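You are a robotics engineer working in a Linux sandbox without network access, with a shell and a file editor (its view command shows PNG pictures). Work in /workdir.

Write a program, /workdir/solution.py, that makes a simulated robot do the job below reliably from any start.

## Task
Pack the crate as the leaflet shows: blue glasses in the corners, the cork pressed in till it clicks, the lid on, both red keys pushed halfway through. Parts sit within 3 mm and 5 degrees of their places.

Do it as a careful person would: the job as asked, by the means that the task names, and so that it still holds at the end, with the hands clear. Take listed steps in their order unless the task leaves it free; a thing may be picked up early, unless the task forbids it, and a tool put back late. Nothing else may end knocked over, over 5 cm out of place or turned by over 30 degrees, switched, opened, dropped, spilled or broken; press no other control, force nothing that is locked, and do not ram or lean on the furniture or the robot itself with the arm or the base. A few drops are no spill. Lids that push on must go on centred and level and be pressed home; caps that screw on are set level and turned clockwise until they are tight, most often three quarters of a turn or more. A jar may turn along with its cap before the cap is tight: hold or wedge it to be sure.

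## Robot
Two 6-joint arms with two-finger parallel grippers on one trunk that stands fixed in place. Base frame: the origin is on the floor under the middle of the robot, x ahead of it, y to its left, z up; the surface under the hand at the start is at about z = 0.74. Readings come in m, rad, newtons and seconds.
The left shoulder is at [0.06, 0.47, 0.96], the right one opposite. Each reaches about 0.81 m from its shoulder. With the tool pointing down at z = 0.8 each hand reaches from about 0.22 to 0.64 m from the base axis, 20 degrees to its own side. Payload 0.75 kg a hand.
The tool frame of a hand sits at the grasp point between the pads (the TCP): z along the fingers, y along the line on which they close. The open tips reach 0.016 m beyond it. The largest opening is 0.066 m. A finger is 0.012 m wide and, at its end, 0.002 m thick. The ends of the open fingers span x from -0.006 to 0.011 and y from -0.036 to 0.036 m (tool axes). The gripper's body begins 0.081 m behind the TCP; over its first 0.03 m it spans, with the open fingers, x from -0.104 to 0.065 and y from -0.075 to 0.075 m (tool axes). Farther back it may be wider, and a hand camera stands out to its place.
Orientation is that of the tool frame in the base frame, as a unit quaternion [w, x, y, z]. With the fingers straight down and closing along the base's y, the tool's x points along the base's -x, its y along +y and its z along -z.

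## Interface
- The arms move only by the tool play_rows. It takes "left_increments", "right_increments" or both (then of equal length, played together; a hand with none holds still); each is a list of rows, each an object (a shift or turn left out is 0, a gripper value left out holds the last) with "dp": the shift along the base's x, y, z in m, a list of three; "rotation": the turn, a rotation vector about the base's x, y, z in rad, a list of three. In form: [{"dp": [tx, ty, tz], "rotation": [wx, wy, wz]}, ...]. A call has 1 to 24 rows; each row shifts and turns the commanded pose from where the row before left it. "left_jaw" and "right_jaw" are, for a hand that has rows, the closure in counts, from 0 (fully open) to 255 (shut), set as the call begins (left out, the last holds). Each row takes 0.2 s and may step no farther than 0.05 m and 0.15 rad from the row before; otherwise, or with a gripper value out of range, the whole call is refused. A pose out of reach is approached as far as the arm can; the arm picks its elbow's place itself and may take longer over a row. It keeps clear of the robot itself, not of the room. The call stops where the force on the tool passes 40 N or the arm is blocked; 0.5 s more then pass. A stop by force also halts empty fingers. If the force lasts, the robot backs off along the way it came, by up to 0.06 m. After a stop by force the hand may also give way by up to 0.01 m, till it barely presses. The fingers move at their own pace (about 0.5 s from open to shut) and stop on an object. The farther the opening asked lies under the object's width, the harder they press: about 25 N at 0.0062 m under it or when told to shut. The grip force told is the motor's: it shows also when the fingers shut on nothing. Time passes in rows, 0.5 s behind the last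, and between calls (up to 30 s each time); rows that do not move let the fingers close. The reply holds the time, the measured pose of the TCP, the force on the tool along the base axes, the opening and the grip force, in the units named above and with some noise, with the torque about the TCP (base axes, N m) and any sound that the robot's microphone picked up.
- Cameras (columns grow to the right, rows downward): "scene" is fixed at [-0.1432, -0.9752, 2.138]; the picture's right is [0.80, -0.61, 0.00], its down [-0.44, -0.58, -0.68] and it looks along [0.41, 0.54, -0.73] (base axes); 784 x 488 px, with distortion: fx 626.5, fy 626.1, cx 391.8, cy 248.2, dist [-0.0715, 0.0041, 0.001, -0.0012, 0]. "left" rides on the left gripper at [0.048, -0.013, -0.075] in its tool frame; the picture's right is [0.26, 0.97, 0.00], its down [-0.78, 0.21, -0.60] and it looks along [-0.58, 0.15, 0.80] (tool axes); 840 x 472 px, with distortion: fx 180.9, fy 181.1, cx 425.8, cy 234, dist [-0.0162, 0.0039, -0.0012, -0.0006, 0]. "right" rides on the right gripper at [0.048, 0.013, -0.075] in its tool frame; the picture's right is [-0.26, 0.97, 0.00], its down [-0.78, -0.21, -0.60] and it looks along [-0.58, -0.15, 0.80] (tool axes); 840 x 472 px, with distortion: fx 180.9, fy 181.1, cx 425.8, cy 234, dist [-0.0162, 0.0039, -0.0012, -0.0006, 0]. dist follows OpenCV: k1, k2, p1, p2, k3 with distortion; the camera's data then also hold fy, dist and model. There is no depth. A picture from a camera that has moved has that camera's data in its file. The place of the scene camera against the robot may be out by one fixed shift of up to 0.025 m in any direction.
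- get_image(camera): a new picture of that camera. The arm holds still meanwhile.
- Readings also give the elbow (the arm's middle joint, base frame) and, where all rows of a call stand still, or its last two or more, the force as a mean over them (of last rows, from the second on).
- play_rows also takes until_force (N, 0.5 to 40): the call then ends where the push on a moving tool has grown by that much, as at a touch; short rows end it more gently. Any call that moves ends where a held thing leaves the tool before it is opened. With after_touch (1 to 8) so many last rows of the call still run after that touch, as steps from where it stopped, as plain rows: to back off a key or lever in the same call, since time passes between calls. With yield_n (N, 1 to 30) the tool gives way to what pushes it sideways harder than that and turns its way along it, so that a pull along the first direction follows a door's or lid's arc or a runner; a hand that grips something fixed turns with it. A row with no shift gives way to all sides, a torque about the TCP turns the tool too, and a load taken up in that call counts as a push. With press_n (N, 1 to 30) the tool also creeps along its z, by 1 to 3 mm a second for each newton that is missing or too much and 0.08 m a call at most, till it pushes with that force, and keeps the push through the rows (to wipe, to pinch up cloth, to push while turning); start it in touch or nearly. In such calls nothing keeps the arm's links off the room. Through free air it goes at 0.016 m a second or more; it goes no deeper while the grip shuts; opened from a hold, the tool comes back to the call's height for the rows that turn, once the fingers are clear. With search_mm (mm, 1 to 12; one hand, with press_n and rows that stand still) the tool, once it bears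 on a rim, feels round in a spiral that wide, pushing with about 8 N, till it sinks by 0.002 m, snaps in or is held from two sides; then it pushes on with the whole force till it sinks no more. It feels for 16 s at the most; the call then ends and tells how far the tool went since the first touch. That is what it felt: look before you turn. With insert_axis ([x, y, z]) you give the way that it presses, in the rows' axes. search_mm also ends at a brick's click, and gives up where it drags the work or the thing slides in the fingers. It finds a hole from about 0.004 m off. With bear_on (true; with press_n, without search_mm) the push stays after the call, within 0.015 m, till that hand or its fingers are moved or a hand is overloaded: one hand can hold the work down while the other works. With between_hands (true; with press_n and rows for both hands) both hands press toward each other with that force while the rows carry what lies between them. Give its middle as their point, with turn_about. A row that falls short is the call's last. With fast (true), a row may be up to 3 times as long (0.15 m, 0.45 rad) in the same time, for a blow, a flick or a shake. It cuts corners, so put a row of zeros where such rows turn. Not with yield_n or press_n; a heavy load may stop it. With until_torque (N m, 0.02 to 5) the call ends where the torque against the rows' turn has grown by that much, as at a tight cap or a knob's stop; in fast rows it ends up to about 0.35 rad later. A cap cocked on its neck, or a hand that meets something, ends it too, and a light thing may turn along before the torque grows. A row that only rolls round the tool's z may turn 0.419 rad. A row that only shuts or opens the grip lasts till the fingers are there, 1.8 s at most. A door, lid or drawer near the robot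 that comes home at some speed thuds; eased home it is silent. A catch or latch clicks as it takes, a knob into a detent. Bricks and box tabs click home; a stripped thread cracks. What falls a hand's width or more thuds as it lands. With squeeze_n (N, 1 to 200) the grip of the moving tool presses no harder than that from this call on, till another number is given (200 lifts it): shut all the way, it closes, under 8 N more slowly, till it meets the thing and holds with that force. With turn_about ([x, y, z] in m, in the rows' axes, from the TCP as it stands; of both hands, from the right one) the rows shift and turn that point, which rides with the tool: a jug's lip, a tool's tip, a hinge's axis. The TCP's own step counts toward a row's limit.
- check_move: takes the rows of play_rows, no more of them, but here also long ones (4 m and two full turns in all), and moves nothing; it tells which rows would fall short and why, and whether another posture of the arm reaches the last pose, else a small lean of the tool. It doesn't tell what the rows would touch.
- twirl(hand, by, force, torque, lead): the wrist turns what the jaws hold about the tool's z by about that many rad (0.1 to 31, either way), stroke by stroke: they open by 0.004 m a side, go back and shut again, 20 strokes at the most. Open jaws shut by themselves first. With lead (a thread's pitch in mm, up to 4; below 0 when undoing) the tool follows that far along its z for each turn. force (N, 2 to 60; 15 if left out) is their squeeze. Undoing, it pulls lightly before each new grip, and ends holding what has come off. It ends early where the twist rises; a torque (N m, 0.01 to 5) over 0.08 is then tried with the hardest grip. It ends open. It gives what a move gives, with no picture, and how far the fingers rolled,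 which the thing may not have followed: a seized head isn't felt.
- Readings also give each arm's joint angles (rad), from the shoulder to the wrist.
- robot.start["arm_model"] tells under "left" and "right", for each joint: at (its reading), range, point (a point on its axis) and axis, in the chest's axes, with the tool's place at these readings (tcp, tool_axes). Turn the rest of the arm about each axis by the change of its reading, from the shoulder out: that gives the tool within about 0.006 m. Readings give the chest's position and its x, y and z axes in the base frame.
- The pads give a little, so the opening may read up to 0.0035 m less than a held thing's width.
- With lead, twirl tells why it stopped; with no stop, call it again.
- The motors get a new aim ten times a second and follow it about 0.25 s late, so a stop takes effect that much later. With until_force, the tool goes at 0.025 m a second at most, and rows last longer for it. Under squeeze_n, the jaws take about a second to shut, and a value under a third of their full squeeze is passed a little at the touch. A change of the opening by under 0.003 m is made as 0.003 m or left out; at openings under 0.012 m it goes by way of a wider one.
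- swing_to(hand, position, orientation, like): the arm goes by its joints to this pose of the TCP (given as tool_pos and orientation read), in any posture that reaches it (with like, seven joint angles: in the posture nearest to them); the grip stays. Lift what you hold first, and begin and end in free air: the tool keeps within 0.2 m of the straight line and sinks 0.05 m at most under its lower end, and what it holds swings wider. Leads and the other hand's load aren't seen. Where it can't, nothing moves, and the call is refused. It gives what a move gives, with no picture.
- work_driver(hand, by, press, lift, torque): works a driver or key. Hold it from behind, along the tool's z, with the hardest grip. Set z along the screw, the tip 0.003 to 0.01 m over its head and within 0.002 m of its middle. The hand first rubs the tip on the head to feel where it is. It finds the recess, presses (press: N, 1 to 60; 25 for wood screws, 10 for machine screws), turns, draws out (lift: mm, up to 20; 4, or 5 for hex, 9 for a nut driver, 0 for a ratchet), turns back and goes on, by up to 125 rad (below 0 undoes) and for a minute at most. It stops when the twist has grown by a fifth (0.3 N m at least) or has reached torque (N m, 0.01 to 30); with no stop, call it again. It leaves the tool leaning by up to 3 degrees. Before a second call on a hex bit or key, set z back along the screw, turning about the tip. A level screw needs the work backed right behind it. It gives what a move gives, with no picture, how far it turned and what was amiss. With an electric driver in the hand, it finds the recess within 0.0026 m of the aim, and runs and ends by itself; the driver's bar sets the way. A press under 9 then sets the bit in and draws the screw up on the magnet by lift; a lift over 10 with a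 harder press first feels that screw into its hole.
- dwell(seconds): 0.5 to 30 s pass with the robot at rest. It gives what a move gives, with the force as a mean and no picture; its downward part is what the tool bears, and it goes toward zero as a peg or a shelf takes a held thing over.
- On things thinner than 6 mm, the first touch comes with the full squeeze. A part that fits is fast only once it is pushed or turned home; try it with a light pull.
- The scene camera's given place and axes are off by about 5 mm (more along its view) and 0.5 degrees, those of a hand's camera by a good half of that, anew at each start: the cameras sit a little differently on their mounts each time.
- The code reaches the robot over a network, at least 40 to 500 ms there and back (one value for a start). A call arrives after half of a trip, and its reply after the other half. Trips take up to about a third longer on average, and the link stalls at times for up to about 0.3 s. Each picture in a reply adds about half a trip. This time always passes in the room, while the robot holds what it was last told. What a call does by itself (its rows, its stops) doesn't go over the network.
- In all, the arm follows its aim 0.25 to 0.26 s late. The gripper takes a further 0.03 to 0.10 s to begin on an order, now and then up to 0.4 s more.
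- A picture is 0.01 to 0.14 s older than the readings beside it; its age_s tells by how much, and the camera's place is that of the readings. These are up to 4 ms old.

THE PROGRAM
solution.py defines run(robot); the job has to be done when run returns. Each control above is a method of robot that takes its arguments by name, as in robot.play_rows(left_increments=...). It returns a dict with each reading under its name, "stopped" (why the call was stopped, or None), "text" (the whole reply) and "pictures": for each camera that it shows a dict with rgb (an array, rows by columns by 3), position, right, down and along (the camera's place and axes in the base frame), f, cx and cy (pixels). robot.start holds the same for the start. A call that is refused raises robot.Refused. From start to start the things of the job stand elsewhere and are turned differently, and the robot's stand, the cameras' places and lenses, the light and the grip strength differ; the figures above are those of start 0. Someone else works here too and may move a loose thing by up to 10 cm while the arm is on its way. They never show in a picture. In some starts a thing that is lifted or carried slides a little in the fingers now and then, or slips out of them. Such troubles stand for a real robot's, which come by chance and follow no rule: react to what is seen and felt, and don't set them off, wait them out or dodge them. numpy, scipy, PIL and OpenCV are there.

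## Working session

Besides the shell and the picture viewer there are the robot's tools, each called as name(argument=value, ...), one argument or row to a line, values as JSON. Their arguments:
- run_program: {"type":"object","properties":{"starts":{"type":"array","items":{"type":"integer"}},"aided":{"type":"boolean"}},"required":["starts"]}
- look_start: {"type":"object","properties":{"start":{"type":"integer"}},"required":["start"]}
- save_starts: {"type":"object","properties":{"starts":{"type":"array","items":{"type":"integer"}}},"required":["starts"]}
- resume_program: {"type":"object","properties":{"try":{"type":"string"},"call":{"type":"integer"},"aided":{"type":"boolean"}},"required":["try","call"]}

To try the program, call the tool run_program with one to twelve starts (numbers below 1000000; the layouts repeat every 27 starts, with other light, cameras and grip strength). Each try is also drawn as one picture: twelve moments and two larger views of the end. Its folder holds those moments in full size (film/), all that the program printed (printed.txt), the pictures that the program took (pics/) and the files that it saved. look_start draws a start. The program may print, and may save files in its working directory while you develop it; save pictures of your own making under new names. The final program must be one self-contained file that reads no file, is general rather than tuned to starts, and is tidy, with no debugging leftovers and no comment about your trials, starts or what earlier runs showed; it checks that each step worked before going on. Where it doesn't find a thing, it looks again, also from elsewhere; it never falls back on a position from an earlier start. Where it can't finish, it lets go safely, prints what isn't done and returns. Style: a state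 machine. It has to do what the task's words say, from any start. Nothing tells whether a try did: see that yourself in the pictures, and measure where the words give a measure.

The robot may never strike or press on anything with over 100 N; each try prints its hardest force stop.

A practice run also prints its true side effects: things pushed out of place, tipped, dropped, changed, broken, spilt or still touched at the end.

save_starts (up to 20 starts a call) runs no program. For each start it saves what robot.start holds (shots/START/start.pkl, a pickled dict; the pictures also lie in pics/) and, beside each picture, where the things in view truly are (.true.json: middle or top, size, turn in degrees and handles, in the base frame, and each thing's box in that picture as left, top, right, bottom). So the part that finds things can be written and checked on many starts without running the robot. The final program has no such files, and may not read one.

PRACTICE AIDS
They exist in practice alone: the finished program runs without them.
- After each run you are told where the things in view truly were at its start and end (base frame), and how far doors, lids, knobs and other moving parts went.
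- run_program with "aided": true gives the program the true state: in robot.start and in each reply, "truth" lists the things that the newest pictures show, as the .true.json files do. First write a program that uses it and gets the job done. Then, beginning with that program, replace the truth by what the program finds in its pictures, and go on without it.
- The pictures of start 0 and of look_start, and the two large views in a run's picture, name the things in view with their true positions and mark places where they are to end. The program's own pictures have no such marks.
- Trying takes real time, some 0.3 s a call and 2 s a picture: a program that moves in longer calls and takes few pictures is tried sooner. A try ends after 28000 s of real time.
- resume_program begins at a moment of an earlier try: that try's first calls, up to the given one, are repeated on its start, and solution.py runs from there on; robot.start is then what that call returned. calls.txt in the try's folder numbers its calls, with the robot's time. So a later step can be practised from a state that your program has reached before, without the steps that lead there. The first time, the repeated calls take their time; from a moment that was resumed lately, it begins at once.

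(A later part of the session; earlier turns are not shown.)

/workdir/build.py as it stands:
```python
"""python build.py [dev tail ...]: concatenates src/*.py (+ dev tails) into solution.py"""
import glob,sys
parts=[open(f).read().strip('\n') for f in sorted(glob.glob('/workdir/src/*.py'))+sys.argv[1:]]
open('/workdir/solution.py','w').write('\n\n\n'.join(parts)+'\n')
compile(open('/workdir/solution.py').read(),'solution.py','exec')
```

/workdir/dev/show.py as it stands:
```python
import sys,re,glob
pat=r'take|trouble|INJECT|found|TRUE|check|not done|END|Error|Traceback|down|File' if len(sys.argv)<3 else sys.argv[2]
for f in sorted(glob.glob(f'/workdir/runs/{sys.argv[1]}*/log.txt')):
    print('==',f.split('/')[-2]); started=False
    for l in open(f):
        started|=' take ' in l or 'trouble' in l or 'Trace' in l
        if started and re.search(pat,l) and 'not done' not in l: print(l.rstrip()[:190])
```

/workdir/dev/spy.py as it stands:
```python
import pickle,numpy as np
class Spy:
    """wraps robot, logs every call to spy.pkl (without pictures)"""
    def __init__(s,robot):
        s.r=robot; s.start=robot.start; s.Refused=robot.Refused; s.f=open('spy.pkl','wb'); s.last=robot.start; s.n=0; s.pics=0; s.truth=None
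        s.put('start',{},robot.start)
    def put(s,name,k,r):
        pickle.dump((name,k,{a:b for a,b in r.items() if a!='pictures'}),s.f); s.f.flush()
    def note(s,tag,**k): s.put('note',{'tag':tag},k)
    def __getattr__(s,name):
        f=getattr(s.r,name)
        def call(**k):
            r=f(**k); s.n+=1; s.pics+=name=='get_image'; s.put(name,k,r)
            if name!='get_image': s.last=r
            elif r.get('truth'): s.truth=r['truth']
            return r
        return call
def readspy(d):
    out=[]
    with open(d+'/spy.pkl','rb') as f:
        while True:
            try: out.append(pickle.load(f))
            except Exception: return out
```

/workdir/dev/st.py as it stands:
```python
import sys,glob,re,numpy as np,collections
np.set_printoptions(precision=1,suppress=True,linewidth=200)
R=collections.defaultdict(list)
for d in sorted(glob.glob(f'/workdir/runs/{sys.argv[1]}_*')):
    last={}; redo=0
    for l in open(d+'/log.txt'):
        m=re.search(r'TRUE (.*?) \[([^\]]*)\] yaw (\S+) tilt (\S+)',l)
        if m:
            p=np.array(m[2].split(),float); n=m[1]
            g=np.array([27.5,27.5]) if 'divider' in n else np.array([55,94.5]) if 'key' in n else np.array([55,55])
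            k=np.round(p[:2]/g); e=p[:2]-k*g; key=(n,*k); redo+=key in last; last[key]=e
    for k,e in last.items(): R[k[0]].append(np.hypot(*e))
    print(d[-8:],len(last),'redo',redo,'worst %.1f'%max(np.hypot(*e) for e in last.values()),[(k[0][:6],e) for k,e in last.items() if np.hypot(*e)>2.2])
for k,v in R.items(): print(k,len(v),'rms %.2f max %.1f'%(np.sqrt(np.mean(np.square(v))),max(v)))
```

```bash
cd /workdir && cat src/j_job.py
```

```text
# ---------------------------------------------------------------- the job

WORK_SPOT = flat(0.315, 0.0)  # both hands reach all of the crate here
OFFERS = [(flat(x, 0, CRUISE + 0.04, side * np.pi / 2) @ resting(SLOTS_UP, 45), 0) for x in (0.37, 0.42) for side in (-1, 1)]
PATIENCE = 8  # troubles in a row before giving up
U = np.repeat([MM, DEG], 3)


class Job:
    """The state machine. Each state is a method that returns the next one."""

    def __init__(self, robot):
        self.robot, self.arms = robot, [Arm(robot, hand) for hand in HANDS]
        self.arms[0].other, self.arms[1].other = self.arms[::-1]
        self.world = World()
        self.pilot, self.planner = Pilot(self.arms, self.world), Planner(self.arms, self.world)
        self.scout = Scout(self.pilot)
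        self.todo, self.undone, self.way = places_in_crate(), [], []
        self.plan = self.crate = self.tool = self.retreat = None
        self.troubles = self.redone = self.moves = 0  # since a place was last filled
        self.watched, self.inspections = False, 3
        self.settling = {arm: np.zeros(3) for arm in self.arms}  # how far, in the tool's axes, a glass ends from where it is aimed

    def run(self, state=None):
        state = state or self.wake
        for _ in range(800):
            try:
                state = state()
            except (Trouble, self.robot.Refused, ValueError, cv2.error) as trouble:
                note("trouble:", trouble)
                self.troubles += 1
                state = self.recover if self.crate else self.survey
                if self.troubles >= PATIENCE:
                    state = self.give_up if self.troubles < PATIENCE + 3 else None
            if state is None:
                break
        for place in self.undone + self.todo:
            note(f"not done: the {place.kind.name} is not in its place")

    # -- states: finding things

    def wake(self):
        for arm in self.arms:
            arm.swing(arm.solve(self.pilot.home(arm)))
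        return self.survey

    def survey(self):
        views = self.scout.survey(self.troubles * (-1) ** self.troubles * 12 * DEG)
        self.scout.find_missing(self.todo, views)
        self.crate, self.troubles = self.world.one(Kinds.crate), 0
        return self.choose

    def recover(self):
        """Frees the hands of what is not safely held, and lifts them."""
        for arm in self.arms:
            load, working = self.world.load(arm), self.plan and arm is self.plan.arm
            if load and load.kind in (Kinds.crate, Kinds.rack):
                load.put(levelled(load.pose))
            elif load and not arm.grips(load.grasp.width):
                load.put(load.pose)
                self.world.things.remove(load)
            if working and not self.world.load(arm):
                arm.jaws(max(arm.opening, release_opening(self.plan.grasp, self.plan.place)))
            elif working and self.retreat is not None:
                arm.line(self.retreat, 0.006, free=False)
            self.pilot.rise(arm)
        self.retreat = None
        return self.search

    def search(self):
        """Looks again with the free hands: where the trouble was, and if need be over the whole table."""
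        def update():
            self.scout.take_stock(views)
            self.scout.find_missing(self.todo, views)
            self.scout.find_fallen(self.todo, views)

        free, views, self.scout.effort = [arm for arm in self.arms if not self.world.load(arm)], [], self.troubles
        spot, turned = self.plan and self.plan.thing.middle, self.troubles // 2 * (-1) ** self.troubles * 12 * DEG
        for arm in free:
            arm.jaws(FULL_OPENING)
            views += self.scout.look_round(arm, spot, turned) if self.plan and self.troubles else []
        if views:
            update()
        if free and (not views or self.troubles > 1 or self.todo[0].kind in self.world.missing(self.todo)):
            views += [view for arm in free for view in self.scout.look_over(arm, turned)]
            update()
        return self.choose

    # -- states: deciding

    def choose(self):
        if not self.todo:
            return self.finish
        if self.todo[0].kind is Kinds.lid and self.inspections:
            return self.inspect
        if self.moves > 2 * PATIENCE:
            return self.give_up
        self.plan, self.moves = None, self.moves + 1
        self.plan = self.plan_room() or self.plan_packing()
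        if self.plan.thing.parent is self.plan.arm:
            return self.carry if self.plan.place else self.put_down
        return self.approach

    def in_the_way(self, way, pose, shape):
        """Whether a thing at a pose would meet the crate on its way over some stops, or lie too near it at the last."""
        stops = [self.crate.pose, *way]
        poses = [stepped(a, difference(b, a) * share) for a, b in zip(stops, way) for share in (0.2, 0.4, 0.6, 0.8, 1)]
        near = [gap(CRATE, crate, shape, pose, 0.03) for crate in stops[:1] + poses]
        return near[-1] < 0.025 or min(near) < min(0.012, near[0] - 3 * MM)

    def plan_room(self):
        """The next step in bringing the crate to the work spot, if it is not there and can be drawn there."""
        self.way, here = [], self.crate.pose
        plan = size(difference(WORK_SPOT, here)[:2]) > 0.025 and self.planner.plan(self.crate, [(WORK_SPOT, 0)], grasps_of(self.crate))
        if not plan:
            return None
        others = [thing for thing in self.world.apart_from(self.crate) if thing.parent not in (self.crate, *self.arms)]
        ways = [[WORK_SPOT]] + [[flat(x, here[1, 3] * share), WORK_SPOT] for x, share in ((0.37, 1), (0.32, 1), (0.32, 0.5), (here[0, 3], 0))]
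        blocked = [([thing for thing in others if self.in_the_way(way, thing.pose, thing.shape)], way) for way in ways]
        things, self.way = min(blocked, key=lambda entry: sum(thing.shape.radius for thing in entry[0]))
        shifts = (self.plan_shift(thing) for thing in things if thing.shape.radius < 0.05)
        return next(filter(None, shifts), plan)

    def plan_place(self, thing, place):
        """A plan to put a thing in a place. Only a divider that was picked up flat changes hands for it."""
        goals = [(pose, 0) for pose in alike(place.kind, self.crate.pose @ place.pose)]
        return self.planner.plan(thing, goals, grasps_of(thing) if thing.parent not in self.arms or thing.grasp.edgewise else [], place)

    def cost_from(self, thing, pose, planning):
        """The cost of a plan if a thing lay at a pose."""
        local, parent = thing.local, thing.parent
        thing.put(pose)
        plan = planning()
        thing.local, thing.parent = local, parent
        return plan.cost if plan else 20

    def free_spots(self, thing):
        """The best few spots that are free for a thing, each with a cost."""
        spots = []
        for x, y in product((0.27, 0.33, 0.39), (0.2, 0.26, 0.32, 0.38, -0.2, -0.26, -0.32)):
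            room = min(other.shape.distance(apply(inverse(other.pose), [(x, y, TABLE + 3 * MM)]))[0] for other in self.world.apart_from(thing))
            if room > thing.shape.radius + 0.02 and not self.in_the_way(self.way, flat(x, y) @ thing.kind.rests[0], thing.shape):
                spots.append((0.1 / room + 4 * size(thing.middle[:2] - (x, y)) + 10 * abs(abs(y) - 0.23), x, y))
        return sorted(spots)[:4]

    def landings(self, thing, poses, outlook):
        """Goals at free spots. The thing comes to rest as in the first pose, also from the others; `outlook` plans what follows."""
        kind, lying, goals = thing.kind, is_tipped(poses[0]), []
        for (cost, x, y), yaw in product(self.free_spots(thing), np.arange(0, (2 * np.pi if lying else kind.period or 1e-3) - 1e-6, 30 * DEG)):
            spot = flat(x, y, yaw=yaw)
            cost += self.cost_from(thing, spot @ poses[0], outlook) if outlook else 0
            for pose in poses:
                toppling = 4 * size(difference(settled(pose), pose)[3:])
                goals += [(turned @ pose, cost + toppling) for turned in ([spot] if lying else alike(kind, spot))]
        return goals

    def plan_shift(self, thing, place=None):
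        """A plan to put a thing at a free spot: upright and handy for a place if that can be done, else on its side and handy for that.

        A divider cannot stand alone; it is held out for the other hand instead.
        """
        def plan(goals):
            return self.planner.plan(thing, goals, [] if thing.parent in self.arms else rough_grasps_of(thing))

        kind, side = thing.kind, tilt_of(thing.kind.rests[-1]) / DEG
        tipped = bool(side) and (thing.parent in self.arms or is_tipped(thing.pose))
        tilts = [0] + [20, -20] * tipped + [160, -160] * (tipped and kind is Kinds.key)
        upright = OFFERS if tipped and kind.tight and place else self.landings(
            thing, [resting(kind.shape, degrees) for degrees in tilts], place and (lambda: self.plan_place(thing, place)))
        lying = [flat(0, 0, 0, np.pi * (sign < 0)) @ resting(kind.shape, sign * (side + more)) for more, sign in product((0, 20, -20), (1, -1))]
        return plan(upright) or tipped and plan(self.landings(thing, lying, place and (lambda: plan(upright))))

    def plan_draw(self, rack):
        """A plan to draw the rack a little nearer, the way that leaves it most room."""
        arm = min(self.arms, key=lambda arm: size(rack.middle - arm.shoulder))
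        others = [other for other in self.world.apart_from(rack) if other.parent is not rack]
        goals = []
        for aside in np.arange(-40, 41, 20) * DEG:
            goal = shifted(rack.pose, -0.022 / np.cos(aside) * about_z(arm.heading(rack.middle) + aside)[:, 0])
            room = min(gap(RACK, goal, other.shape, other.pose, 0.01) for other in others)
            goals.append((goal, aside**2 + 100 * (0.01 - room)))
        return self.planner.plan(rack, goals, grasps_of(rack))

    def plan_packing(self):
        """A plan that fills the next place, or else clears it, or else brings a thing for it within reach."""
        def distance(thing):
            return size((thing.middle - apply(self.crate.pose, place.pose[:3, 3]))[:2])

        place = self.todo[0]
        spare = sorted((thing for thing in self.world.apart_from(self.crate) if not thing.place), key=distance)
        loads = [thing for thing in spare if thing.parent in self.arms]
        blocking = [thing for thing in spare if thing.parent is self.crate and (is_tipped(thing.pose) or distance(thing) < place.kind.shape.high[1] + 0.02)]
        things = loads or blocking[:1] or [thing for thing in spare if thing.kind is place.kind]
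        if not things:
            raise Trouble(f"no {place.kind.name} is in sight")
        fitting = [thing for thing in things if thing.kind is place.kind]
        ready = [thing for thing in fitting if not (set(blocking) - {thing} or loads and self.troubles > 2)]
        neighbours = [other for other in spare if other.shape.radius < 0.05 and not loads and 0 < size(other.middle - things[0].middle) < 0.1]
        plans = chain((self.plan_place(thing, place) for thing in ready),
                      (self.plan_shift(thing, place if thing in fitting else None) for thing in things if not thing.tight or thing.parent is self.crate),
                      (self.plan_draw(thing.parent) for thing in things[:1] if thing.parent in self.world.all(Kinds.rack)),
                      (self.plan_shift(thing) for thing in neighbours))
        plan = next(filter(None, plans), None)
        if not plan:
            raise Trouble(f"the {things[0].kind.name} is out of reach")
        return plan

    # -- states: taking and moving

    def approach(self):
        """Comes down over the thing, and looks at it twice on the way."""
        arm, thing, grasp = self.plan.arm, self.plan.thing, self.plan.grasp
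        tool, views = thing.pose @ grasp.pose, []
        note("take", thing.kind.name, arm.hand, round(self.plan.cost, 1), thing.middle / MM, "lean", round(np.arccos(-tool[2, 2]) / DEG), "stretch", round(arm.stretch(tool), 3), "to", self.plan.goal[:3, 3] / MM)
        if thing.parent not in self.arms:
            self.pilot.park(arm.other)
        self.pilot.travel(arm, shifted(tool, 0.06 * upward(tool)), False)
        arm.jaws(grasp.opening)
        for doubt in (1.0, 0.6):
            if views:
                arm.line(shifted(tool, 0.03 * upward(tool)))
            views.append(self.pilot.look(arm))
            if not self.scout.track(thing, views, doubt):
                raise Trouble(f"the {thing.kind.name} is not where it was")
            tool, expected = thing.pose @ grasp.pose, tool
            if size(difference(tool, expected)[3:]) > 30 * DEG or np.isinf(self.planner.pick(arm, thing, grasp)):
                return self.choose
        return self.grip

    def grip(self):
        arm, thing, grasp = self.plan.arm, self.plan.thing, self.plan.grasp
        tool, source, former = thing.pose @ grasp.pose, thing.parent, thing.grasp
        arm.line(shifted(tool, 6 * MM * upward(tool)), 0.008)
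        arm.creep(shifted(tool, -3 * MM * EZ * grasp.edgewise), PAD, 1.5 * MM)
        miss = difference(inverse(arm.pose) @ tool @ frame(PAD), frame(PAD))
        arm.jaws(0, grasp.edgewise)
        note("  shut", miss / U, "opening", round(arm.opening / MM, 1), arm.force)
        if not arm.grips(grasp.width):
            self.planner.shunned.append((arm, tool))
            self.world.things = self.world.apart_from(thing if thing.tight or self.planner.shunned[1:] and thing.shape.radius < 0.05 else None)
            arm.jaws(grasp.opening)
            raise Trouble(f"the fingers missed the {thing.kind.name}")
        thing.origin = thing.pose
        thing.local = frame(PAD) @ nudge(miss * (1, 0, 1, 0, 1, 0)) @ frame(-PAD) @ grasp.held
        thing.parent, thing.grasp, arm.heard = arm, grasp, ""
        if thing.kind in (Kinds.crate, Kinds.rack):
            return self.drag
        if source in self.arms:
            source.jaws(former.width + 7 * MM)
            source.line(source.pose @ frame(-0.05 * EZ), 0.01)
        if source is self.crate and self.plan.place:
            arm.line(shifted(arm.pose, self.entry), 0.006, free=False)
        arm.line(shifted(arm.pose, 0.025 * upward(arm.pose)), 0.008)
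        return self.carry if self.plan.place else self.put_down

    def let_go(self):
        arm = self.plan.arm
        arm.jaws(release_opening(self.plan.grasp, self.plan.place))
        self.retreat = None
        arm.line(shifted(arm.pose, 0.03 * upward(arm.pose)), 0.008)

    def drag(self):
        """Slides the crate or the rack over the table."""
        arm, thing = self.plan.arm, self.plan.thing
        for stop in self.way if thing is self.crate else [self.plan.goal]:
            arm.line(shifted(stop @ inverse(thing.local), 1 * MM * EZ), 0.008, free=False)
        thing.put(levelled(thing.pose))
        self.let_go()
        if not self.scout.track(thing, self.pilot.look_at(arm, thing.middle, 0.24), 4):
            raise Trouble(f"the {thing.kind.name} is not where it was put")
        thing.put(levelled(thing.pose))
        if thing is self.crate and len(self.scout.calibration.landmarks) < 2:
            self.scout.recalibrate(thing)
            if self.world.missing(self.todo):
                return self.search
        return self.choose

    def put_down(self):
        """Sets the thing in hand on the table; a goal in the air is where the other hand takes it."""
        arm, thing, goal = self.plan.arm, self.plan.thing, self.plan.goal
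        tool = goal @ inverse(thing.local)
        self.pilot.park(arm.other)
        self.pilot.travel(arm, tool)
        if goal[2, 3] > CRUISE:
            return self.choose
        arm.line(shifted(tool, 0.012 * EZ))
        arm.creep(tool, thing.local[:3, 3], 4 * MM)
        note("  down", difference(goal, thing.pose) / U, arm.opening / MM, arm.force)
        thing.put(squared(thing.kind, settled(goal)))
        self.let_go()
        if not self.scout.track(thing, [self.pilot.look(arm)], 1.5):
            raise Trouble(f"the {thing.kind.name} is not where it was put")
        return self.choose

    # -- states: packing

    @property
    def entry(self):
        return self.crate.pose[:3, :3] @ self.plan.place.entry

    def seat(self, crate):
        """Where the part in hand is to end, with the crate at a pose."""
        pose, kind = self.plan.place.pose, self.plan.place.kind
        if kind is Kinds.cork:
            pose = flat(*self.world.one(Kinds.flask).local[:2, 3], pose[2, 3])
        return nearest_alike(kind, crate @ pose, self.plan.goal)

    def both_views(self):
        return [self.pilot.look(arm) for arm in [self.plan.arm] + [self.plan.arm.other] * self.watched]

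    def measure_hold(self, doubt):
        """Looks how the part sits in the fingers, and works out the tool's pose at which it will be seated."""
        arm, thing = self.plan.arm, self.plan.thing
        if not arm.grips(thing.grasp.width):
            raise Trouble(f"the {thing.kind.name} has slipped from the fingers")
        spread, views = np.array([2.5 * MM, 0.5 * MM, 2.5 * MM, 1 * DEG, 3 * DEG, 1 * DEG]), self.both_views()
        for factor in (doubt, 2.5, 4):
            crate = self.scout.compare(thing, views, arm.pose @ frame(PAD), factor * spread)
            if crate is not None:
                self.tool = self.seat(crate) @ inverse(thing.local)
                return
        raise Trouble(f"the {thing.kind.name} does not show in the fingers")

    def to_go(self):
        """How far the part in hand still is from its seat, along its way in."""
        return difference(self.plan.thing.pose, self.tool @ self.plan.thing.local)[:3] @ unit(self.entry)

    def carry(self):
        """Brings the part over its place, and the other hand's camera to where it can watch."""
        arm, thing, watcher = self.plan.arm, self.plan.thing, self.plan.arm.other
        tool = self.seat(self.crate.pose) @ inverse(thing.local)
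        hover = shifted(tool, self.entry + 9 * MM * EZ)
        self.pilot.park(watcher)
        self.pilot.travel(arm, shifted(hover, 0.012 * EZ))
        self.watched = thing.shape is not GLASS and self.pilot.post(watcher, thing, [hover, tool, arm.pose])
        note("  watcher", self.watched, watcher.pose[:3, 3] / MM, watcher.pose[:3, 2])
        self.measure_hold(1.0)
        return self.lower if thing.shape is GLASS else self.enter

    def enter(self):
        """Lines the part up at the brink of its place and starts it in; tries anew if it catches."""
        arm, thing, entry = self.plan.arm, self.plan.thing, self.entry
        upright, depth = entry[2] > size(entry) / 2, min(9 * MM, 0.7 * size(entry)) + 4 * MM * (thing.kind is Kinds.key)
        for _ in range(4):
            arm.line(shifted(self.tool, entry + 9 * MM * EZ), 0.012)
            self.measure_hold(0.5)
            brink = shifted(self.tool, entry + 2.5 * MM * EZ * upright)
            arm.creep(brink, thing.local[:3, 3], lever=0.01 + thing.shape.radius * bool(thing.kind.period))
            note("  brink", difference(thing.pose, brink @ thing.local) / U, arm.force)
            self.retreat, before = shifted(arm.pose, 4 * MM * unit(entry)), thing.local
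            if upright:
                arm.creep(shifted(self.tool, entry - depth * EZ), thing.local[:3, 3], 3 * MM, 0)
            else:
                arm.line(shifted(arm.pose, (size(entry) - depth - self.to_go()) * unit(entry)), 0.003, free=False)
            if thing.kind.period:
                self.measure_hold(0.7)
            note("  probe", difference(thing.pose, shifted(self.tool, entry - depth * unit(entry)) @ thing.local) / U, arm.force)
            if self.to_go() < size(entry) - depth + 4 * MM and size(difference(thing.local, before)[3:]) < (1.5 if upright else 6) * DEG:
                return self.press if thing.kind is Kinds.cork else self.push if thing.kind.period else self.lower
            arm.line(self.retreat, 0.006, free=False)
            arm.line(shifted(self.tool, entry + 0.03 * EZ))
        raise Trouble(f"the {thing.kind.name} does not go in")

    def push(self):
        """Slides a guided part home."""
        arm, thing = self.plan.arm, self.plan.thing
        arm.line(shifted(self.tool, -1 * MM * EZ), 0.005, free=False)
        for _ in range(4 * (thing.kind is Kinds.key)):
            self.measure_hold(0.7)
            note("  pushed", difference(thing.pose, self.tool @ thing.local) / U, arm.force)
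            if abs(self.to_go()) < 1.3 * MM:
                break
            arm.line(shifted(arm.pose, -self.to_go() * unit(self.entry)), 0.003, free=False)
        return self.release

    def lower(self):
        """Stands a loose part in the middle of its cell."""
        arm, thing = self.plan.arm, self.plan.thing
        if thing.shape is GLASS:
            arm.line(shifted(self.tool, self.entry + 0.035 * EZ))
        arm.line(shifted(self.tool, 9 * MM * EZ), 0.008)
        self.measure_hold(0.6)
        allowance = self.tool[:3, :3] @ self.settling[arm] * (1, 1, 0) * (thing.shape is GLASS)
        arm.creep(shifted(self.tool, -0.3 * MM * EZ - allowance), thing.local[:3, 3], 0.7 * MM, 0)
        return self.release

    def press(self):
        """Presses the cork, harder each time, till it is heard to snap in; it is then one with the flask."""
        arm, cork, flask = self.plan.arm, self.plan.thing, self.world.one(Kinds.flask)
        for force in (9, 14, 20, 27, 0):
            if any(sound in arm.heard for sound in ("snap", "click")):
                break
            if self.to_go() < -5 * MM:
                self.let_go()
                raise Trouble("the fingers have slid down the cork")
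            if not force:
                raise Trouble("the cork does not click")
            arm.press(force, cork.local[:3, 3])
            note("  pressed", force, difference(cork.pose, self.tool @ cork.local) / U, arm.force, arm.heard)
        self.world.things = self.world.apart_from(cork, flask)
        self.todo[0] = flask.place._replace(kind=Kinds.corked)
        corked = self.world.add(Kinds.corked, cork.local @ frame((0, 0, -CORK_SEAT * MM)), arm)
        self.plan = self.plan._replace(thing=corked, place=self.todo[0])
        return self.release

    def release(self):
        thing, seat = self.plan.thing, self.seat(self.crate.pose)
        note("  seated", difference(thing.pose, self.tool @ thing.local) / U, self.plan.arm.force, round(self.plan.arm.opening / MM, 1))
        thing.put(seat if thing.kind.tight else frame((*thing.pose[:2, 3], seat[2, 3]), seat[:3, :3]), self.crate)
        thing.place = self.todo.pop(0)
        self.let_go()
        return self.check

    def verify(self, thing, views, tolerance):
        """Measures a packed thing; its place is opened again if it is not there, or not true enough."""
        def measured(shift, height, tilt):
            return self.scout.compare(thing, views, frame(thing.middle), np.r_[shift, shift, height, [tilt] * 3]) is not None

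        def miss():
            return difference(thing.local @ frame(thing.shape.middle), seat @ frame(thing.shape.middle))

        place, tight = thing.place, thing.kind.tight
        spread = np.array([0.6 * MM, 1.2 * MM, 0.3 * DEG] if tight else [1.5 * MM, 0.8 * MM, 1 * DEG])
        shows = measured(*spread) or measured(*3 * spread)
        seat = nearest_alike(thing.kind, place.pose, thing.local)
        seated = shows and abs(miss()[2]) < 3 * MM and size(miss()[3:]) < 4 * DEG
        note("  check0", thing.kind.name, shows, miss() / U)
        if seated and not thing.kind.period:
            thing.local = shifted(seat, miss()[:3] * (1, 1, 0))
            measured(1.5 * MM, 0.1 * MM, 0.15 * DEG)
        note("  check", thing.kind.name, shows, miss() / U)
        if seated and size(miss()[:2]) < (3 * MM if tight else tolerance):
            thing.local = seat if tight else thing.local
            return True
        thing.place = None
        self.todo.insert(0, place)
        if not shows:
            self.world.things.remove(thing)
            raise Trouble(f"the {thing.kind.name} does not show in its place")
        return False

    def check(self):
        arm, thing, place = self.plan.arm, self.plan.thing, self.plan.place
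        good = self.verify(thing, self.both_views(), min(1.9 + 0.25 * self.redone, 2.8) * MM)
        if thing.shape is GLASS:
            miss = thing.middle - apply(self.crate.pose @ place.pose, GLASS.middle)
            self.settling[arm] += 0.3 * self.tool[:3, :3].T @ (miss * (1, 1, 0)).clip(-2.5 * MM, 2.5 * MM)
        if good:
            self.troubles = self.redone = self.moves = 0
            self.planner.shunned = []
        else:
            self.redone += 1
        return self.choose

    def inspect(self):
        """Looks over the flask and the glasses once more before the lid hides them."""
        views = [view for arm in self.arms[::-1] for view in self.pilot.look_at(arm, self.crate.middle, 0.2)]
        results = [self.verify(thing, views, 2.7 * MM) for thing in self.world.all(Kinds.corked, Kinds.blue, Kinds.orange) if thing.place]
        self.inspections = 0 if all(results) else self.inspections - 1
        return self.choose

    # -- states: ending

    def give_up(self):
        """Puts down what is in the hands."""
        self.undone, self.todo = self.undone + self.todo, []
        self.recover()
        for load in filter(None, map(self.world.load, self.arms)):
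            self.plan = self.plan_shift(load) or self.planner.plan(load, [(load.origin, 0)], [])
            if self.plan:
                return self.put_down
        return self.finish

    def finish(self):
        for arm in self.arms:
            self.pilot.park(arm)
        return None


def run(robot):
    Job(robot).run()
```

```bash
cd /workdir && python build.py dev/x3.py && cat dev/mode.py | wc -c && python -c "import ast;ast.parse(open('solution.py').read())" && rm -rf runs/01[0-6]_* && du -sh runs
```

```text
0
4.0G	runs
```

run_program(
  starts=[129,130,131,133,134,156,157,158,160,161,142],
  aided=true,
)

```text
start 129: the program ran to its end; ended at 1304 s after 636 calls; force stops 0; side effects: none; picture: runs/021_start129/film.png
truly, at the start (base frame, m): plywood crate middle [0.487, 0.058, 0.798], turned -94.0 degrees; crate lid middle [0.727, -0.225, 0.757], turned -98.0 degrees; card divider middle [0.528, 0.31, 0.769], turned -90.0 degrees; card divider middle [0.562, 0.31, 0.769], turned -90.0 degrees; card divider middle [0.596, 0.31, 0.769], turned -90.0 degrees; card divider middle [0.63, 0.31, 0.769], turned -90.0 degrees; green flask middle [0.372, 0.429, 0.769], turned -110.0 degrees; red lid key middle [0.351, 0.177, 0.748], turned 68.0 degrees; red lid key middle [0.404, 0.225, 0.748], turned -112.0 degrees; blue cordial glass middle [0.536, -0.149, 0.779], turned 92.0 degrees; blue cordial glass middle [0.539, -0.215, 0.779], turned 92.0 degrees; blue cordial glass middle [0.541, -0.281, 0.779], turned 92.0 degrees; blue cordial glass middle [0.544, -0.347, 0.779], turned 92.0 degrees; orange cordial glass middle [0.47, -0.152, 0.779], turned 92.0 degrees; orange cordial glass middle [0.473, -0.218, 0.779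], turned 92.0 degrees; orange cordial glass middle [0.476, -0.284, 0.779], turned 92.0 degrees
truly, at the end (base frame, m): plywood crate middle [0.313, -0.003, 0.798], turned -90.0 degrees; crate lid middle [0.312, -0.002, 0.839], turned -90.0 degrees; red lid key middle [0.312, -0.097, 0.838], turned 90.0 degrees; red lid key middle [0.314, 0.092, 0.838], turned -90.0 degrees; striped cloth middle [0.477, -0.515, 0.761], its own corners [[0.583, -0.501, 0.753], [0.55, -0.593, 0.741], [0.472, -0.566, 0.788], [0.414, -0.419, 0.741]], 25% lying open; teal t-shirt middle [0.503, 0.589, 0.772], its own corners (two of the hem, then the upper outer ends) [[0.424, 0.585, 0.741], [0.496, 0.593, 0.741], [0.552, 0.491, 0.741], [0.448, 0.666, 0.741]], the middle of its top edge [0.587, 0.567, 0.745], 20% lying open; divider stand middle [0.537, 0.31, 0.751], turned -90.0 degrees; glass tray middle [0.507, -0.25, 0.746], turned -88.0 degrees

start 130: the program ran to its end; ended at 1278 s after 726 calls; force stops 0; side effects: none; picture: runs/021_start130/film.png
truly, at the start (base frame, m): plywood crate middle [0.461, 0.035, 0.798], turned -88.0 degrees; crate lid middle [0.719, -0.227, 0.757], turned -102.0 degrees; card divider middle [0.511, 0.314, 0.769], turned -92.0 degrees; card divider middle [0.545, 0.313, 0.769], turned -92.0 degrees; card divider middle [0.579, 0.311, 0.769], turned -92.0 degrees; card divider middle [0.613, 0.31, 0.769], turned -92.0 degrees; green flask middle [0.433, 0.411, 0.777], turned 107.0 degrees; red lid key middle [0.639, 0.092, 0.748], turned 104.0 degrees; red lid key middle [0.391, 0.226, 0.752], turned 14.0 degrees; blue cordial glass middle [0.544, -0.153, 0.779], turned 82.0 degrees; blue cordial glass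 middle [0.535, -0.218, 0.779], turned 82.0 degrees; blue cordial glass middle [0.526, -0.284, 0.779], turned 82.0 degrees; blue cordial glass middle [0.517, -0.349, 0.779], turned 82.0 degrees; orange cordial glass middle [0.479, -0.144, 0.779], turned 82.0 degrees; orange cordial glass middle [0.47, -0.209, 0.779], turned 82.0 degrees; orange cordial glass middle [0.461, -0.275, 0.779], turned 82.0 degrees
truly, at the end (base frame, m): plywood crate middle [0.313, 0.023, 0.798], turned -89.0 degrees; crate lid middle [0.312, 0.023, 0.839], turned -89.0 degrees; red lid key middle [0.311, 0.116, 0.838], turned -89.0 degrees; red lid key middle [0.315, -0.07, 0.838], turned -89.0 degrees; striped cloth middle [0.477, -0.515, 0.761], its own corners [[0.583, -0.501, 0.753], [0.55, -0.593, 0.741], [0.472, -0.566, 0.788], [0.414, -0.419, 0.741]], 25% lying open; teal t-shirt middle [0.503, 0.589, 0.772], its own corners (two of the hem, then the upper outer ends) [[0.424, 0.585, 0.741], [0.496, 0.593, 0.741], [0.552, 0.491, 0.741], [0.448, 0.666, 0.741]], the middle of its top edge [0.587, 0.567, 0.745], 20% lying open; divider stand middle [0.52, 0.314, 0.751], turned -92.0 degrees; glass tray middle [0.498, -0.246, 0.746], turned -98.0 degrees

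start 131: the program ran to its end; ended at 1119 s after 636 calls; force stops 0; side effects: none; picture: runs/021_start131/film.png
truly, at the start (base frame, m): plywood crate middle [0.498, 0.095, 0.798], turned -91.0 degrees; crate lid middle [0.714, -0.15, 0.757], turned -81.0 degrees; card divider middle [0.528, 0.36, 0.769], turned -90.0 degrees; card divider middle [0.562, 0.36, 0.769], turned -90.0 degrees; card divider middle [0.596, 0.36, 0.769], turned -90.0 degrees; card divider middle [0.63, 0.36, 0.769], turned -90.0 degrees; green flask middle [0.302, 0.38, 0.769], turned -128.0 degrees; red lid key middle [0.569, 0.227, 0.748], turned -3.0 degrees; red lid key middle [0.381, 0.306, 0.748], turned -133.0 degrees; blue cordial glass middle [0.539, -0.067, 0.779], turned 89.0 degrees; blue cordial glass middle [0.539, -0.133, 0.779], turned 89.0 degrees; blue cordial glass middle [0.538, -0.199, 0.779], turned 89.0 degrees; blue cordial glass middle [0.537, -0.265, 0.779], turned 89.0 degrees; orange cordial glass middle [0.473, -0.066, 0.779], turned 89.0 degrees; orange cordial glass middle [0.473, -0.132, 0.779], turned 89.0 degrees; orange cordial glass middle [0.472, -0.198, 0.779], turned 89.0 degrees
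truly, at the end (base frame, m): plywood crate middle [0.318, -0.005, 0.798], turned -91.0 degrees; crate lid middle [0.318, -0.005, 0.839], turned -91.0 degrees; card divider middle [0.291, -0.005, 0.769], turned -91.0 degrees; card divider middle [0.318, -0.032, 0.769], turned -1.0 degrees; red lid key middle [0.319, 0.09, 0.838], turned -91.0 degrees; red lid key middle [0.316, -0.099, 0.838], turned -91.0 degrees; blue cordial glass middle [0.374, 0.05, 0.783], turned 89.0 degrees; blue cordial glass middle [0.263, 0.05, 0.783], turned 89.0 degrees; blue cordial glass middle [0.372, -0.06, 0.783], turned 179.0 degrees; striped cloth middle [0.477, -0.465, 0.761], its own corners [[0.583, -0.451, 0.753], [0.55, -0.543, 0.741], [0.472, -0.516, 0.788], [0.414, -0.369, 0.741]], 25% lying open; divider stand middle [0.532, 0.36, 0.751], turned -90.0 degrees; teal t-shirt middle [0.503, 0.639, 0.772], its own corners (two of the hem, then the upper outer ends) [[0.424, 0.635, 0.741], [0.496, 0.643, 0.741], [0.552, 0.541, 0.741], [0.448, 0.716, 0.741]], the middle of its top edge [0.587, 0.616, 0.745], 20% lying open; glass tray middle [0.505, -0.165, 0.746], turned -91.0 degrees

start 133: the program ran to its end; ended at 1572 s after 762 calls; force stops 0; side effects: none; picture: runs/021_start133/film.png
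truly, at the start (base frame, m): plywood crate middle [0.508, 0.093, 0.798], turned -98.0 degrees; crate lid middle [0.705, -0.205, 0.757], turned -88.0 degrees; card divider middle [0.528, 0.36, 0.769], turned -90.0 degrees; card divider middle [0.562, 0.36, 0.769], turned -90.0 degrees; card divider middle [0.596, 0.36, 0.769], turned -90.0 degrees; card divider middle [0.63, 0.36, 0.769], turned -90.0 degrees; green flask middle [0.309, 0.427, 0.769], turned -29.0 degrees; red lid key middle [0.388, 0.266, 0.748], turned 58.0 degrees; red lid key middle [0.46, 0.3, 0.756], turned 149.0 degrees; blue cordial glass middle [0.538, -0.081, 0.779], turned 90.0 degrees; blue cordial glass middle [0.538, -0.147, 0.779], turned 90.0 degrees; blue cordial glass middle [0.538, -0.213, 0.779], turned 90.0 degrees; blue cordial glass middle [0.538, -0.279, 0.779], turned 90.0 degrees; orange cordial glass middle [0.472, -0.081, 0.779], turned 90.0 degrees; orange cordial glass middle [0.472, -0.147, 0.779], turned 90.0 degrees; orange cordial glass middle [0.472, -0.213, 0.779], turned 90.0 degrees
truly, at the end (base frame, m): plywood crate middle [0.317, 0.006, 0.798], turned -88.0 degrees; crate lid middle [0.316, 0.005, 0.839], turned -88.0 degrees; red lid key middle [0.321, -0.089, 0.838], turned 92.0 degrees; red lid key middle [0.313, 0.099, 0.838], turned 93.0 degrees; striped cloth middle [0.477, -0.465, 0.761], its own corners [[0.583, -0.451, 0.753], [0.55, -0.543, 0.741], [0.472, -0.516, 0.788], [0.414, -0.369, 0.741]], 25% lying open; divider stand middle [0.54, 0.36, 0.751], turned -90.0 degrees; teal t-shirt middle [0.503, 0.639, 0.772], its own corners (two of the hem, then the upper outer ends) [[0.424, 0.635, 0.741], [0.496, 0.643, 0.741], [0.552, 0.541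, 0.741], [0.448, 0.716, 0.741]], the middle of its top edge [0.587, 0.616, 0.745], 20% lying open; glass tray middle [0.5, -0.21, 0.746], turned -82.0 degrees
solution.py:1965: RuntimeWarning: invalid value encountered in arccos
  note("take", thing.kind.name, arm.hand, round(self.plan.cost, 1), thing.middle / MM, "lean", round(np.arccos(-tool[2, 2]) / DEG), "stretch", round(arm.stretch(tool), 3), "to", self.plan.goal[:3, 3] / MM)

start 134: the program ran to its end; ended at 1019 s after 625 calls; force stops 0; side effects: none; picture: runs/021_start134/film.png
truly, at the start (base frame, m): plywood crate middle [0.478, 0.113, 0.798], turned -78.0 degrees; crate lid middle [0.704, -0.196, 0.757], turned -99.0 degrees; card divider middle [0.528, 0.36, 0.769], turned -90.0 degrees; card divider middle [0.562, 0.36, 0.769], turned -90.0 degrees; card divider middle [0.596, 0.36, 0.769], turned -90.0 degrees; card divider middle [0.63, 0.36, 0.769], turned -90.0 degrees; green flask middle [0.416, 0.466, 0.773], turned 90.0 degrees; red lid key middle [0.388, 0.281, 0.748], turned -53.0 degrees; red lid key middle [0.336, 0.348, 0.748], turned -40.0 degrees; blue cordial glass middle [0.538, -0.081, 0.779], turned 90.0 degrees; blue cordial glass middle [0.538, -0.147, 0.779], turned 90.0 degrees; blue cordial glass middle [0.538, -0.213, 0.779], turned 90.0 degrees; blue cordial glass middle [0.538, -0.279, 0.779], turned 90.0 degrees; orange cordial glass middle [0.472, -0.081, 0.779], turned 90.0 degrees; orange cordial glass middle [0.472, -0.147, 0.779], turned 90.0 degrees; orange cordial glass middle [0.472, -0.213, 0.779], turned 90.0 degrees
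truly, at the end (base frame, m): plywood crate middle [0.312, 0.005, 0.798], turned -89.0 degrees; crate lid middle [0.311, 0.005, 0.839], turned -89.0 degrees; red lid key middle [0.313, -0.089, 0.838], turned 91.0 degrees; red lid key middle [0.311, 0.098, 0.838], turned -89.0 degrees; striped cloth middle [0.477, -0.465, 0.761], its own corners [[0.583, -0.451, 0.753], [0.55, -0.543, 0.741], [0.472, -0.516, 0.788], [0.414, -0.369, 0.741]], 25% lying open; divider stand middle [0.533, 0.361, 0.751], turned -90.0 degrees; teal t-shirt middle [0.503, 0.639, 0.772], its own corners (two of the hem, then the upper outer ends) [[0.424, 0.635, 0.741], [0.496, 0.643, 0.741], [0.552, 0.541, 0.741], [0.448, 0.716, 0.741]], the middle of its top edge [0.587, 0.616, 0.745], 20% lying open; glass tray middle [0.505, -0.18, 0.746], turned -90.0 degrees

start 156: the program ran to its end; ended at 1106 s after 634 calls; force stops 0; side effects: none; picture: runs/021_start156/film.png
truly, at the start (base frame, m): plywood crate middle [0.487, 0.057, 0.798], turned -94.0 degrees; crate lid middle [0.726, -0.225, 0.757], turned -98.0 degrees; card divider middle [0.528, 0.31, 0.769], turned -90.0 degrees; card divider middle [0.562, 0.31, 0.769], turned -90.0 degrees; card divider middle [0.596, 0.31, 0.769], turned -90.0 degrees; card divider middle [0.63, 0.31, 0.769], turned -90.0 degrees; green flask middle [0.372, 0.429, 0.769], turned -110.0 degrees; red lid key middle [0.351, 0.177, 0.748], turned 68.0 degrees; red lid key middle [0.404, 0.225, 0.748], turned -112.0 degrees; blue cordial glass middle [0.536, -0.15, 0.779], turned 92.0 degrees; blue cordial glass middle [0.539, -0.216, 0.779], turned 92.0 degrees; blue cordial glass middle [0.541, -0.282, 0.779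], turned 92.0 degrees; blue cordial glass middle [0.544, -0.347, 0.779], turned 92.0 degrees; orange cordial glass middle [0.47, -0.152, 0.779], turned 92.0 degrees; orange cordial glass middle [0.473, -0.218, 0.779], turned 92.0 degrees; orange cordial glass middle [0.475, -0.284, 0.779], turned 92.0 degrees
truly, at the end (base frame, m): plywood crate middle [0.313, -0.003, 0.798], turned -90.0 degrees; crate lid middle [0.313, -0.003, 0.839], turned -90.0 degrees; card divider middle [0.313, -0.031, 0.769], turned 0.0 degrees; card divider middle [0.312, 0.024, 0.769], turned 0.0 degrees; red lid key middle [0.313, -0.097, 0.838], turned 89.0 degrees; red lid key middle [0.313, 0.092, 0.838], turned -91.0 degrees; blue cordial glass middle [0.257, 0.052, 0.783], turned -103.0 degrees; blue cordial glass middle [0.259, -0.057, 0.783], turned -103.0 degrees; orange cordial glass middle [0.257, -0.003, 0.783], turned -89.0 degrees; striped cloth middle [0.477, -0.515, 0.761], its own corners [[0.583, -0.501, 0.753], [0.55, -0.593, 0.741], [0.472, -0.566, 0.788], [0.414, -0.419, 0.741]], 25% lying open; teal t-shirt middle [0.503, 0.589, 0.772], its own corners (two of the hem, then the upper outer ends) [[0.424, 0.585, 0.741], [0.496, 0.593, 0.741], [0.552, 0.491, 0.741], [0.448, 0.666, 0.741]], the middle of its top edge [0.587, 0.566, 0.745], 20% lying open; divider stand middle [0.536, 0.311, 0.751], turned -90.0 degrees; glass tray middle [0.507, -0.25, 0.746], turned -88.0 degrees

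start 157: the program ran to its end; ended at 1230 s after 651 calls; force stops 0; side effects: none; picture: runs/021_start157/film.png
truly, at the start (base frame, m): plywood crate middle [0.461, 0.035, 0.798], turned -88.0 degrees; crate lid middle [0.719, -0.227, 0.757], turned -102.0 degrees; card divider middle [0.511, 0.314, 0.769], turned -93.0 degrees; card divider middle [0.545, 0.313, 0.769], turned -93.0 degrees; card divider middle [0.579, 0.311, 0.769], turned -93.0 degrees; card divider middle [0.613, 0.31, 0.769], turned -93.0 degrees; green flask middle [0.433, 0.411, 0.777], turned 107.0 degrees; red lid key middle [0.639, 0.092, 0.748], turned 104.0 degrees; red lid key middle [0.392, 0.226, 0.752], turned 14.0 degrees; blue cordial glass middle [0.544, -0.153, 0.779], turned 82.0 degrees; blue cordial glass middle [0.535, -0.218, 0.779], turned 82.0 degrees; blue cordial glass middle [0.526, -0.284, 0.779], turned 82.0 degrees; blue cordial glass middle [0.517, -0.349, 0.779], turned 82.0 degrees; orange cordial glass middle [0.479, -0.144, 0.779], turned 82.0 degrees; orange cordial glass middle [0.47, -0.209, 0.779], turned 82.0 degrees; orange cordial glass middle [0.461, -0.275, 0.779], turned 82.0 degrees
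truly, at the end (base frame, m): plywood crate middle [0.314, 0.002, 0.798], turned -89.0 degrees; crate lid middle [0.313, 0.003, 0.839], turned -89.0 degrees; red lid key middle [0.313, 0.096, 0.838], turned -89.0 degrees; red lid key middle [0.314, -0.091, 0.838], turned -90.0 degrees; striped cloth middle [0.477, -0.515, 0.761], its own corners [[0.583, -0.501, 0.753], [0.55, -0.593, 0.741], [0.472, -0.566, 0.788], [0.414, -0.419, 0.741]], 25% lying open; teal t-shirt middle [0.503, 0.589, 0.772], its own corners (two of the hem, then the upper outer ends) [[0.424, 0.585, 0.741], [0.496, 0.593, 0.741], [0.552, 0.491, 0.741], [0.448, 0.666, 0.741]], the middle of its top edge [0.587, 0.566, 0.745], 20% lying open; divider stand middle [0.519, 0.314, 0.751], turned -92.0 degrees; glass tray middle [0.498, -0.247, 0.746], turned -98.0 degrees

start 158: the program ran to its end; ended at 1260 s after 692 calls; force stops 0; side effects: none; picture: runs/021_start158/film.png
truly, at the start (base frame, m): plywood crate middle [0.498, 0.095, 0.798], turned -91.0 degrees; crate lid middle [0.714, -0.15, 0.757], turned -81.0 degrees; card divider middle [0.528, 0.36, 0.769], turned -90.0 degrees; card divider middle [0.562, 0.36, 0.769], turned -90.0 degrees; card divider middle [0.596, 0.36, 0.769], turned -90.0 degrees; card divider middle [0.63, 0.36, 0.769], turned -90.0 degrees; green flask middle [0.302, 0.38, 0.769], turned -128.0 degrees; red lid key middle [0.569, 0.227, 0.748], turned -3.0 degrees; red lid key middle [0.381, 0.306, 0.748], turned -133.0 degrees; blue cordial glass middle [0.539, -0.067, 0.779], turned 89.0 degrees; blue cordial glass middle [0.539, -0.133, 0.779], turned 89.0 degrees; blue cordial glass middle [0.538, -0.199, 0.779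], turned 89.0 degrees; blue cordial glass middle [0.537, -0.265, 0.779], turned 89.0 degrees; orange cordial glass middle [0.473, -0.066, 0.779], turned 89.0 degrees; orange cordial glass middle [0.473, -0.132, 0.779], turned 89.0 degrees; orange cordial glass middle [0.472, -0.198, 0.779], turned 89.0 degrees
truly, at the end (base frame, m): plywood crate middle [0.318, -0.003, 0.798], turned -90.0 degrees; crate lid middle [0.318, -0.003, 0.839], turned -90.0 degrees; card divider middle [0.318, -0.031, 0.769], turned 0.0 degrees; red lid key middle [0.318, 0.091, 0.838], turned -90.0 degrees; red lid key middle [0.318, -0.099, 0.838], turned -90.0 degrees; blue cordial glass middle [0.373, -0.058, 0.783], turned 179.0 degrees; striped cloth middle [0.477, -0.465, 0.761], its own corners [[0.583, -0.451, 0.753], [0.55, -0.543, 0.741], [0.472, -0.516, 0.788], [0.414, -0.369, 0.741]], 25% lying open; divider stand middle [0.534, 0.36, 0.751], turned -90.0 degrees; teal t-shirt middle [0.503, 0.639, 0.772], its own corners (two of the hem, then the upper outer ends) [[0.424, 0.635, 0.741], [0.496, 0.643, 0.741], [0.552, 0.541, 0.741], [0.448, 0.716, 0.741]], the middle of its top edge [0.587, 0.616, 0.745], 20% lying open; glass tray middle [0.505, -0.165, 0.746], turned -91.0 degrees

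start 160: the program ran to its end; ended at 1099 s after 620 calls; force stops 0; side effects: none; picture: runs/021_start160/film.png
truly, at the start (base frame, m): plywood crate middle [0.508, 0.093, 0.798], turned -98.0 degrees; crate lid middle [0.705, -0.205, 0.757], turned -88.0 degrees; card divider middle [0.528, 0.36, 0.769], turned -90.0 degrees; card divider middle [0.562, 0.36, 0.769], turned -90.0 degrees; card divider middle [0.596, 0.36, 0.769], turned -90.0 degrees; card divider middle [0.63, 0.36, 0.769], turned -90.0 degrees; green flask middle [0.309, 0.427, 0.769], turned -29.0 degrees; red lid key middle [0.388, 0.266, 0.748], turned 58.0 degrees; red lid key middle [0.46, 0.3, 0.756], turned 149.0 degrees; blue cordial glass middle [0.538, -0.081, 0.779], turned 90.0 degrees; blue cordial glass middle [0.538, -0.147, 0.779], turned 90.0 degrees; blue cordial glass middle [0.538, -0.213, 0.779], turned 90.0 degrees; blue cordial glass middle [0.538, -0.279, 0.779], turned 90.0 degrees; orange cordial glass middle [0.472, -0.081, 0.779], turned 90.0 degrees; orange cordial glass middle [0.472, -0.147, 0.779], turned 90.0 degrees; orange cordial glass middle [0.472, -0.213, 0.779], turned 90.0 degrees
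truly, at the end (base frame, m):

start 161: the program ran to its end; ended at 1304 s after 656 calls; force stops 0; side effects: none; picture: runs/021_start161/film.png
truly, at the start (base frame, m): plywood crate middle [0.478, 0.113, 0.798], turned -78.0 degrees; crate lid middle [0.704, -0.196, 0.757], turned -99.0 degrees; card divider middle [0.528, 0.36, 0.769], turned -90.0 degrees; card divider middle [0.562, 0.36, 0.769], turned -90.0 degrees; card divider middle [0.596, 0.36, 0.769], turned -90.0 degrees; card divider middle [0.63, 0.36, 0.769], turned -90.0 degrees; green flask middle [0.416, 0.466, 0.773], turned 90.0 degrees; red lid key middle [0.388, 0.281, 0.748], turned -53.0 degrees; red lid key middle [0.336, 0.348, 0.748], turned -40.0 degrees; blue cordial glass middle [0.538, -0.081, 0.779], turned 90.0 degrees; blue cordial glass middle [0.538, -0.147, 0.779], turned 90.0 degrees; blue cordial glass middle [0.538, -0.213, 0.779], turned 90.0 degrees; blue cordial glass middle [0.538, -0.279, 0.779], turned 90.0 degrees; orange cordial glass middle [0.472, -0.081, 0.779], turned 90.0 degrees; orange cordial glass middle [0.472, -0.147, 0.779], turned 90.0 degrees; orange cordial glass middle [0.472, -0.213, 0.779], turned 90.0 degrees
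truly, at the end (base frame, m):

start 142: the program ran to its end; ended at 1176 s after 694 calls; force stops 0; side effects: none; picture: runs/021_start142/film.png
truly, at the start (base frame, m): plywood crate middle [0.507, -0.028, 0.798], turned -95.0 degrees; crate lid middle [0.703, -0.342, 0.757], turned -86.0 degrees; card divider middle [0.528, 0.21, 0.769], turned -90.0 degrees; card divider middle [0.562, 0.21, 0.769], turned -90.0 degrees; card divider middle [0.596, 0.21, 0.769], turned -90.0 degrees; card divider middle [0.63, 0.21, 0.769], turned -90.0 degrees; green flask middle [0.52, 0.338, 0.773], turned -83.0 degrees; red lid key middle [0.327, 0.081, 0.748], turned 123.0 degrees; red lid key middle [0.691, 0.355, 0.748], turned -1.0 degrees; blue cordial glass middle [0.531, -0.222, 0.779], turned 94.0 degrees; blue cordial glass middle [0.535, -0.288, 0.779], turned 94.0 degrees; blue cordial glass middle [0.54, -0.354, 0.779], turned 94.0 degrees; blue cordial glass middle [0.544, -0.419, 0.779], turned 94.0 degrees; orange cordial glass middle [0.465, -0.226, 0.779], turned 94.0 degrees; orange cordial glass middle [0.47, -0.292, 0.779], turned 94.0 degrees; orange cordial glass middle [0.474, -0.358, 0.779], turned 94.0 degrees
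truly, at the end (base frame, m): plywood crate middle [0.316, -0.005, 0.798], turned -90.0 degrees; crate lid middle [0.315, -0.005, 0.839], turned -90.0 degrees; card divider middle [0.315, -0.033, 0.769], turned 0.0 degrees; red lid key middle [0.315, -0.098, 0.838], turned -90.0 degrees; red lid key middle [0.317, 0.09, 0.838], turned 89.0 degrees; blue cordial glass middle [0.37, -0.061, 0.783], turned -102.0 degrees; teal t-shirt middle [0.503, 0.489, 0.772], its own corners (two of the hem, then the upper outer ends) [[0.424, 0.485, 0.741], [0.496, 0.493, 0.741], [0.552, 0.391, 0.741], [0.448, 0.566, 0.741]], the middle of its top edge [0.587, 0.466, 0.745], 20% lying open; striped cloth middle [0.477, -0.615, 0.761], its own corners [[0.583, -0.601, 0.753], [0.55, -0.693, 0.741], [0.472, -0.666, 0.788], [0.414, -0.519, 0.741]], 25% lying open; glass tray middle [0.505, -0.323, 0.746], turned -86.0 degrees; divider stand middle [0.533, 0.211, 0.751], turned -90.0 degrees
```

```bash
cd /workdir && python dev/show.py 021 'trouble|END|Error|Traceback' | cut -c1-170; grep -c "not done" runs/021_*/log.txt; cd dev; python st.py 021
```

```text
== 021_start129
 636 162 1304 END cpu 80.083938913 MB 317
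== 021_start130
 356  94  648 trouble: the blue glass is not where it was
 690 174 1213 trouble: the key does not go in
 726 188 1278 END cpu 90.43045412 MB 311
== 021_start131
 636 160 1119 END cpu 78.016405408 MB 320
== 021_start133
 359  93  733 trouble: the blue glass is not where it was
 491 120  989 trouble: no orange glass is in sight
 568 138 1151 trouble: no orange glass is in sight
 637 156 1339 trouble: the right arm was stopped: stopped in row 7 (right hand): the held thing left the tool; the commanded pose is now the measured one
 717 182 1479 trouble: cannot convert float NaN to integer
Traceback (most recent call last):
ValueError: cannot convert float NaN to integer
 762 196 1572 END cpu 184.983169667 MB 324
== 021_start134
 625 162 1019 END cpu 77.009878639 MB 320
== 021_start142
 694 174 1176 END cpu 96.337130262 MB 325
== 021_start156
 634 160 1106 END cpu 79.11902694 MB 316
== 021_start157
 651 162 1230 END cpu 84.630034704 MB 317
== 021_start158
 692 174 1260 END cpu 84.749354586 MB 324
== 021_start160
 620 158 1099 END cpu 77.375059025 MB 320
== 021_start161
 524 126 1010 trouble: the lid is not where it was
 532 128 1026 trouble: the lid is out of reach
 552 136 1070 trouble: the lid is out of reach
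 573 144 1116 trouble: the lid is out of reach
 593 152 1160 trouble: the lid is out of reach
 613 160 1205 trouble: the lid is out of reach
 634 168 1251 trouble: the lid is out of reach
 655 176 1298 trouble: the lid is out of reach
 656 176 1304 END cpu 84.594662908 MB 317
runs/021_start129/log.txt:0
runs/021_start130/log.txt:0
runs/021_start131/log.txt:0
runs/021_start133/log.txt:0
runs/021_start134/log.txt:0
runs/021_start142/log.txt:0
runs/021_start156/log.txt:0
runs/021_start157/log.txt:0
runs/021_start158/log.txt:0
runs/021_start160/log.txt:0
runs/021_start161/log.txt:3
start129 15 redo 2 worst 2.2 [('green ', array([-2.,  1.])), ('blue c', array([-2.,  1.]))]
start130 15 redo 2 worst 2.2 [('green ', array([-1.,  2.]))]
start131 15 redo 2 worst 1.4 []
start133 15 redo 3 worst 2.0 []
start134 15 redo 2 worst 2.0 []
start142 15 redo 2 worst 1.8 []
start156 15 redo 2 worst 1.4 []
start157 13 redo 4 worst 2.2 []
start158 15 redo 3 worst 2.2 [('orange', array([-1., -2.]))]
start160 15 redo 2 worst 1.0 []
start161 12 redo 2 worst 1.6 []
card divider 43 rms 0.86 max 1.6
green flask 10 rms 1.27 max 2.2
blue cordial glass 44 rms 1.17 max 2.2
orange cordial glass 33 rms 1.09 max 2.2
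crate lid 10 rms 1.00 max 1.4
red lid key 20 rms 1.20 max 2.2
```

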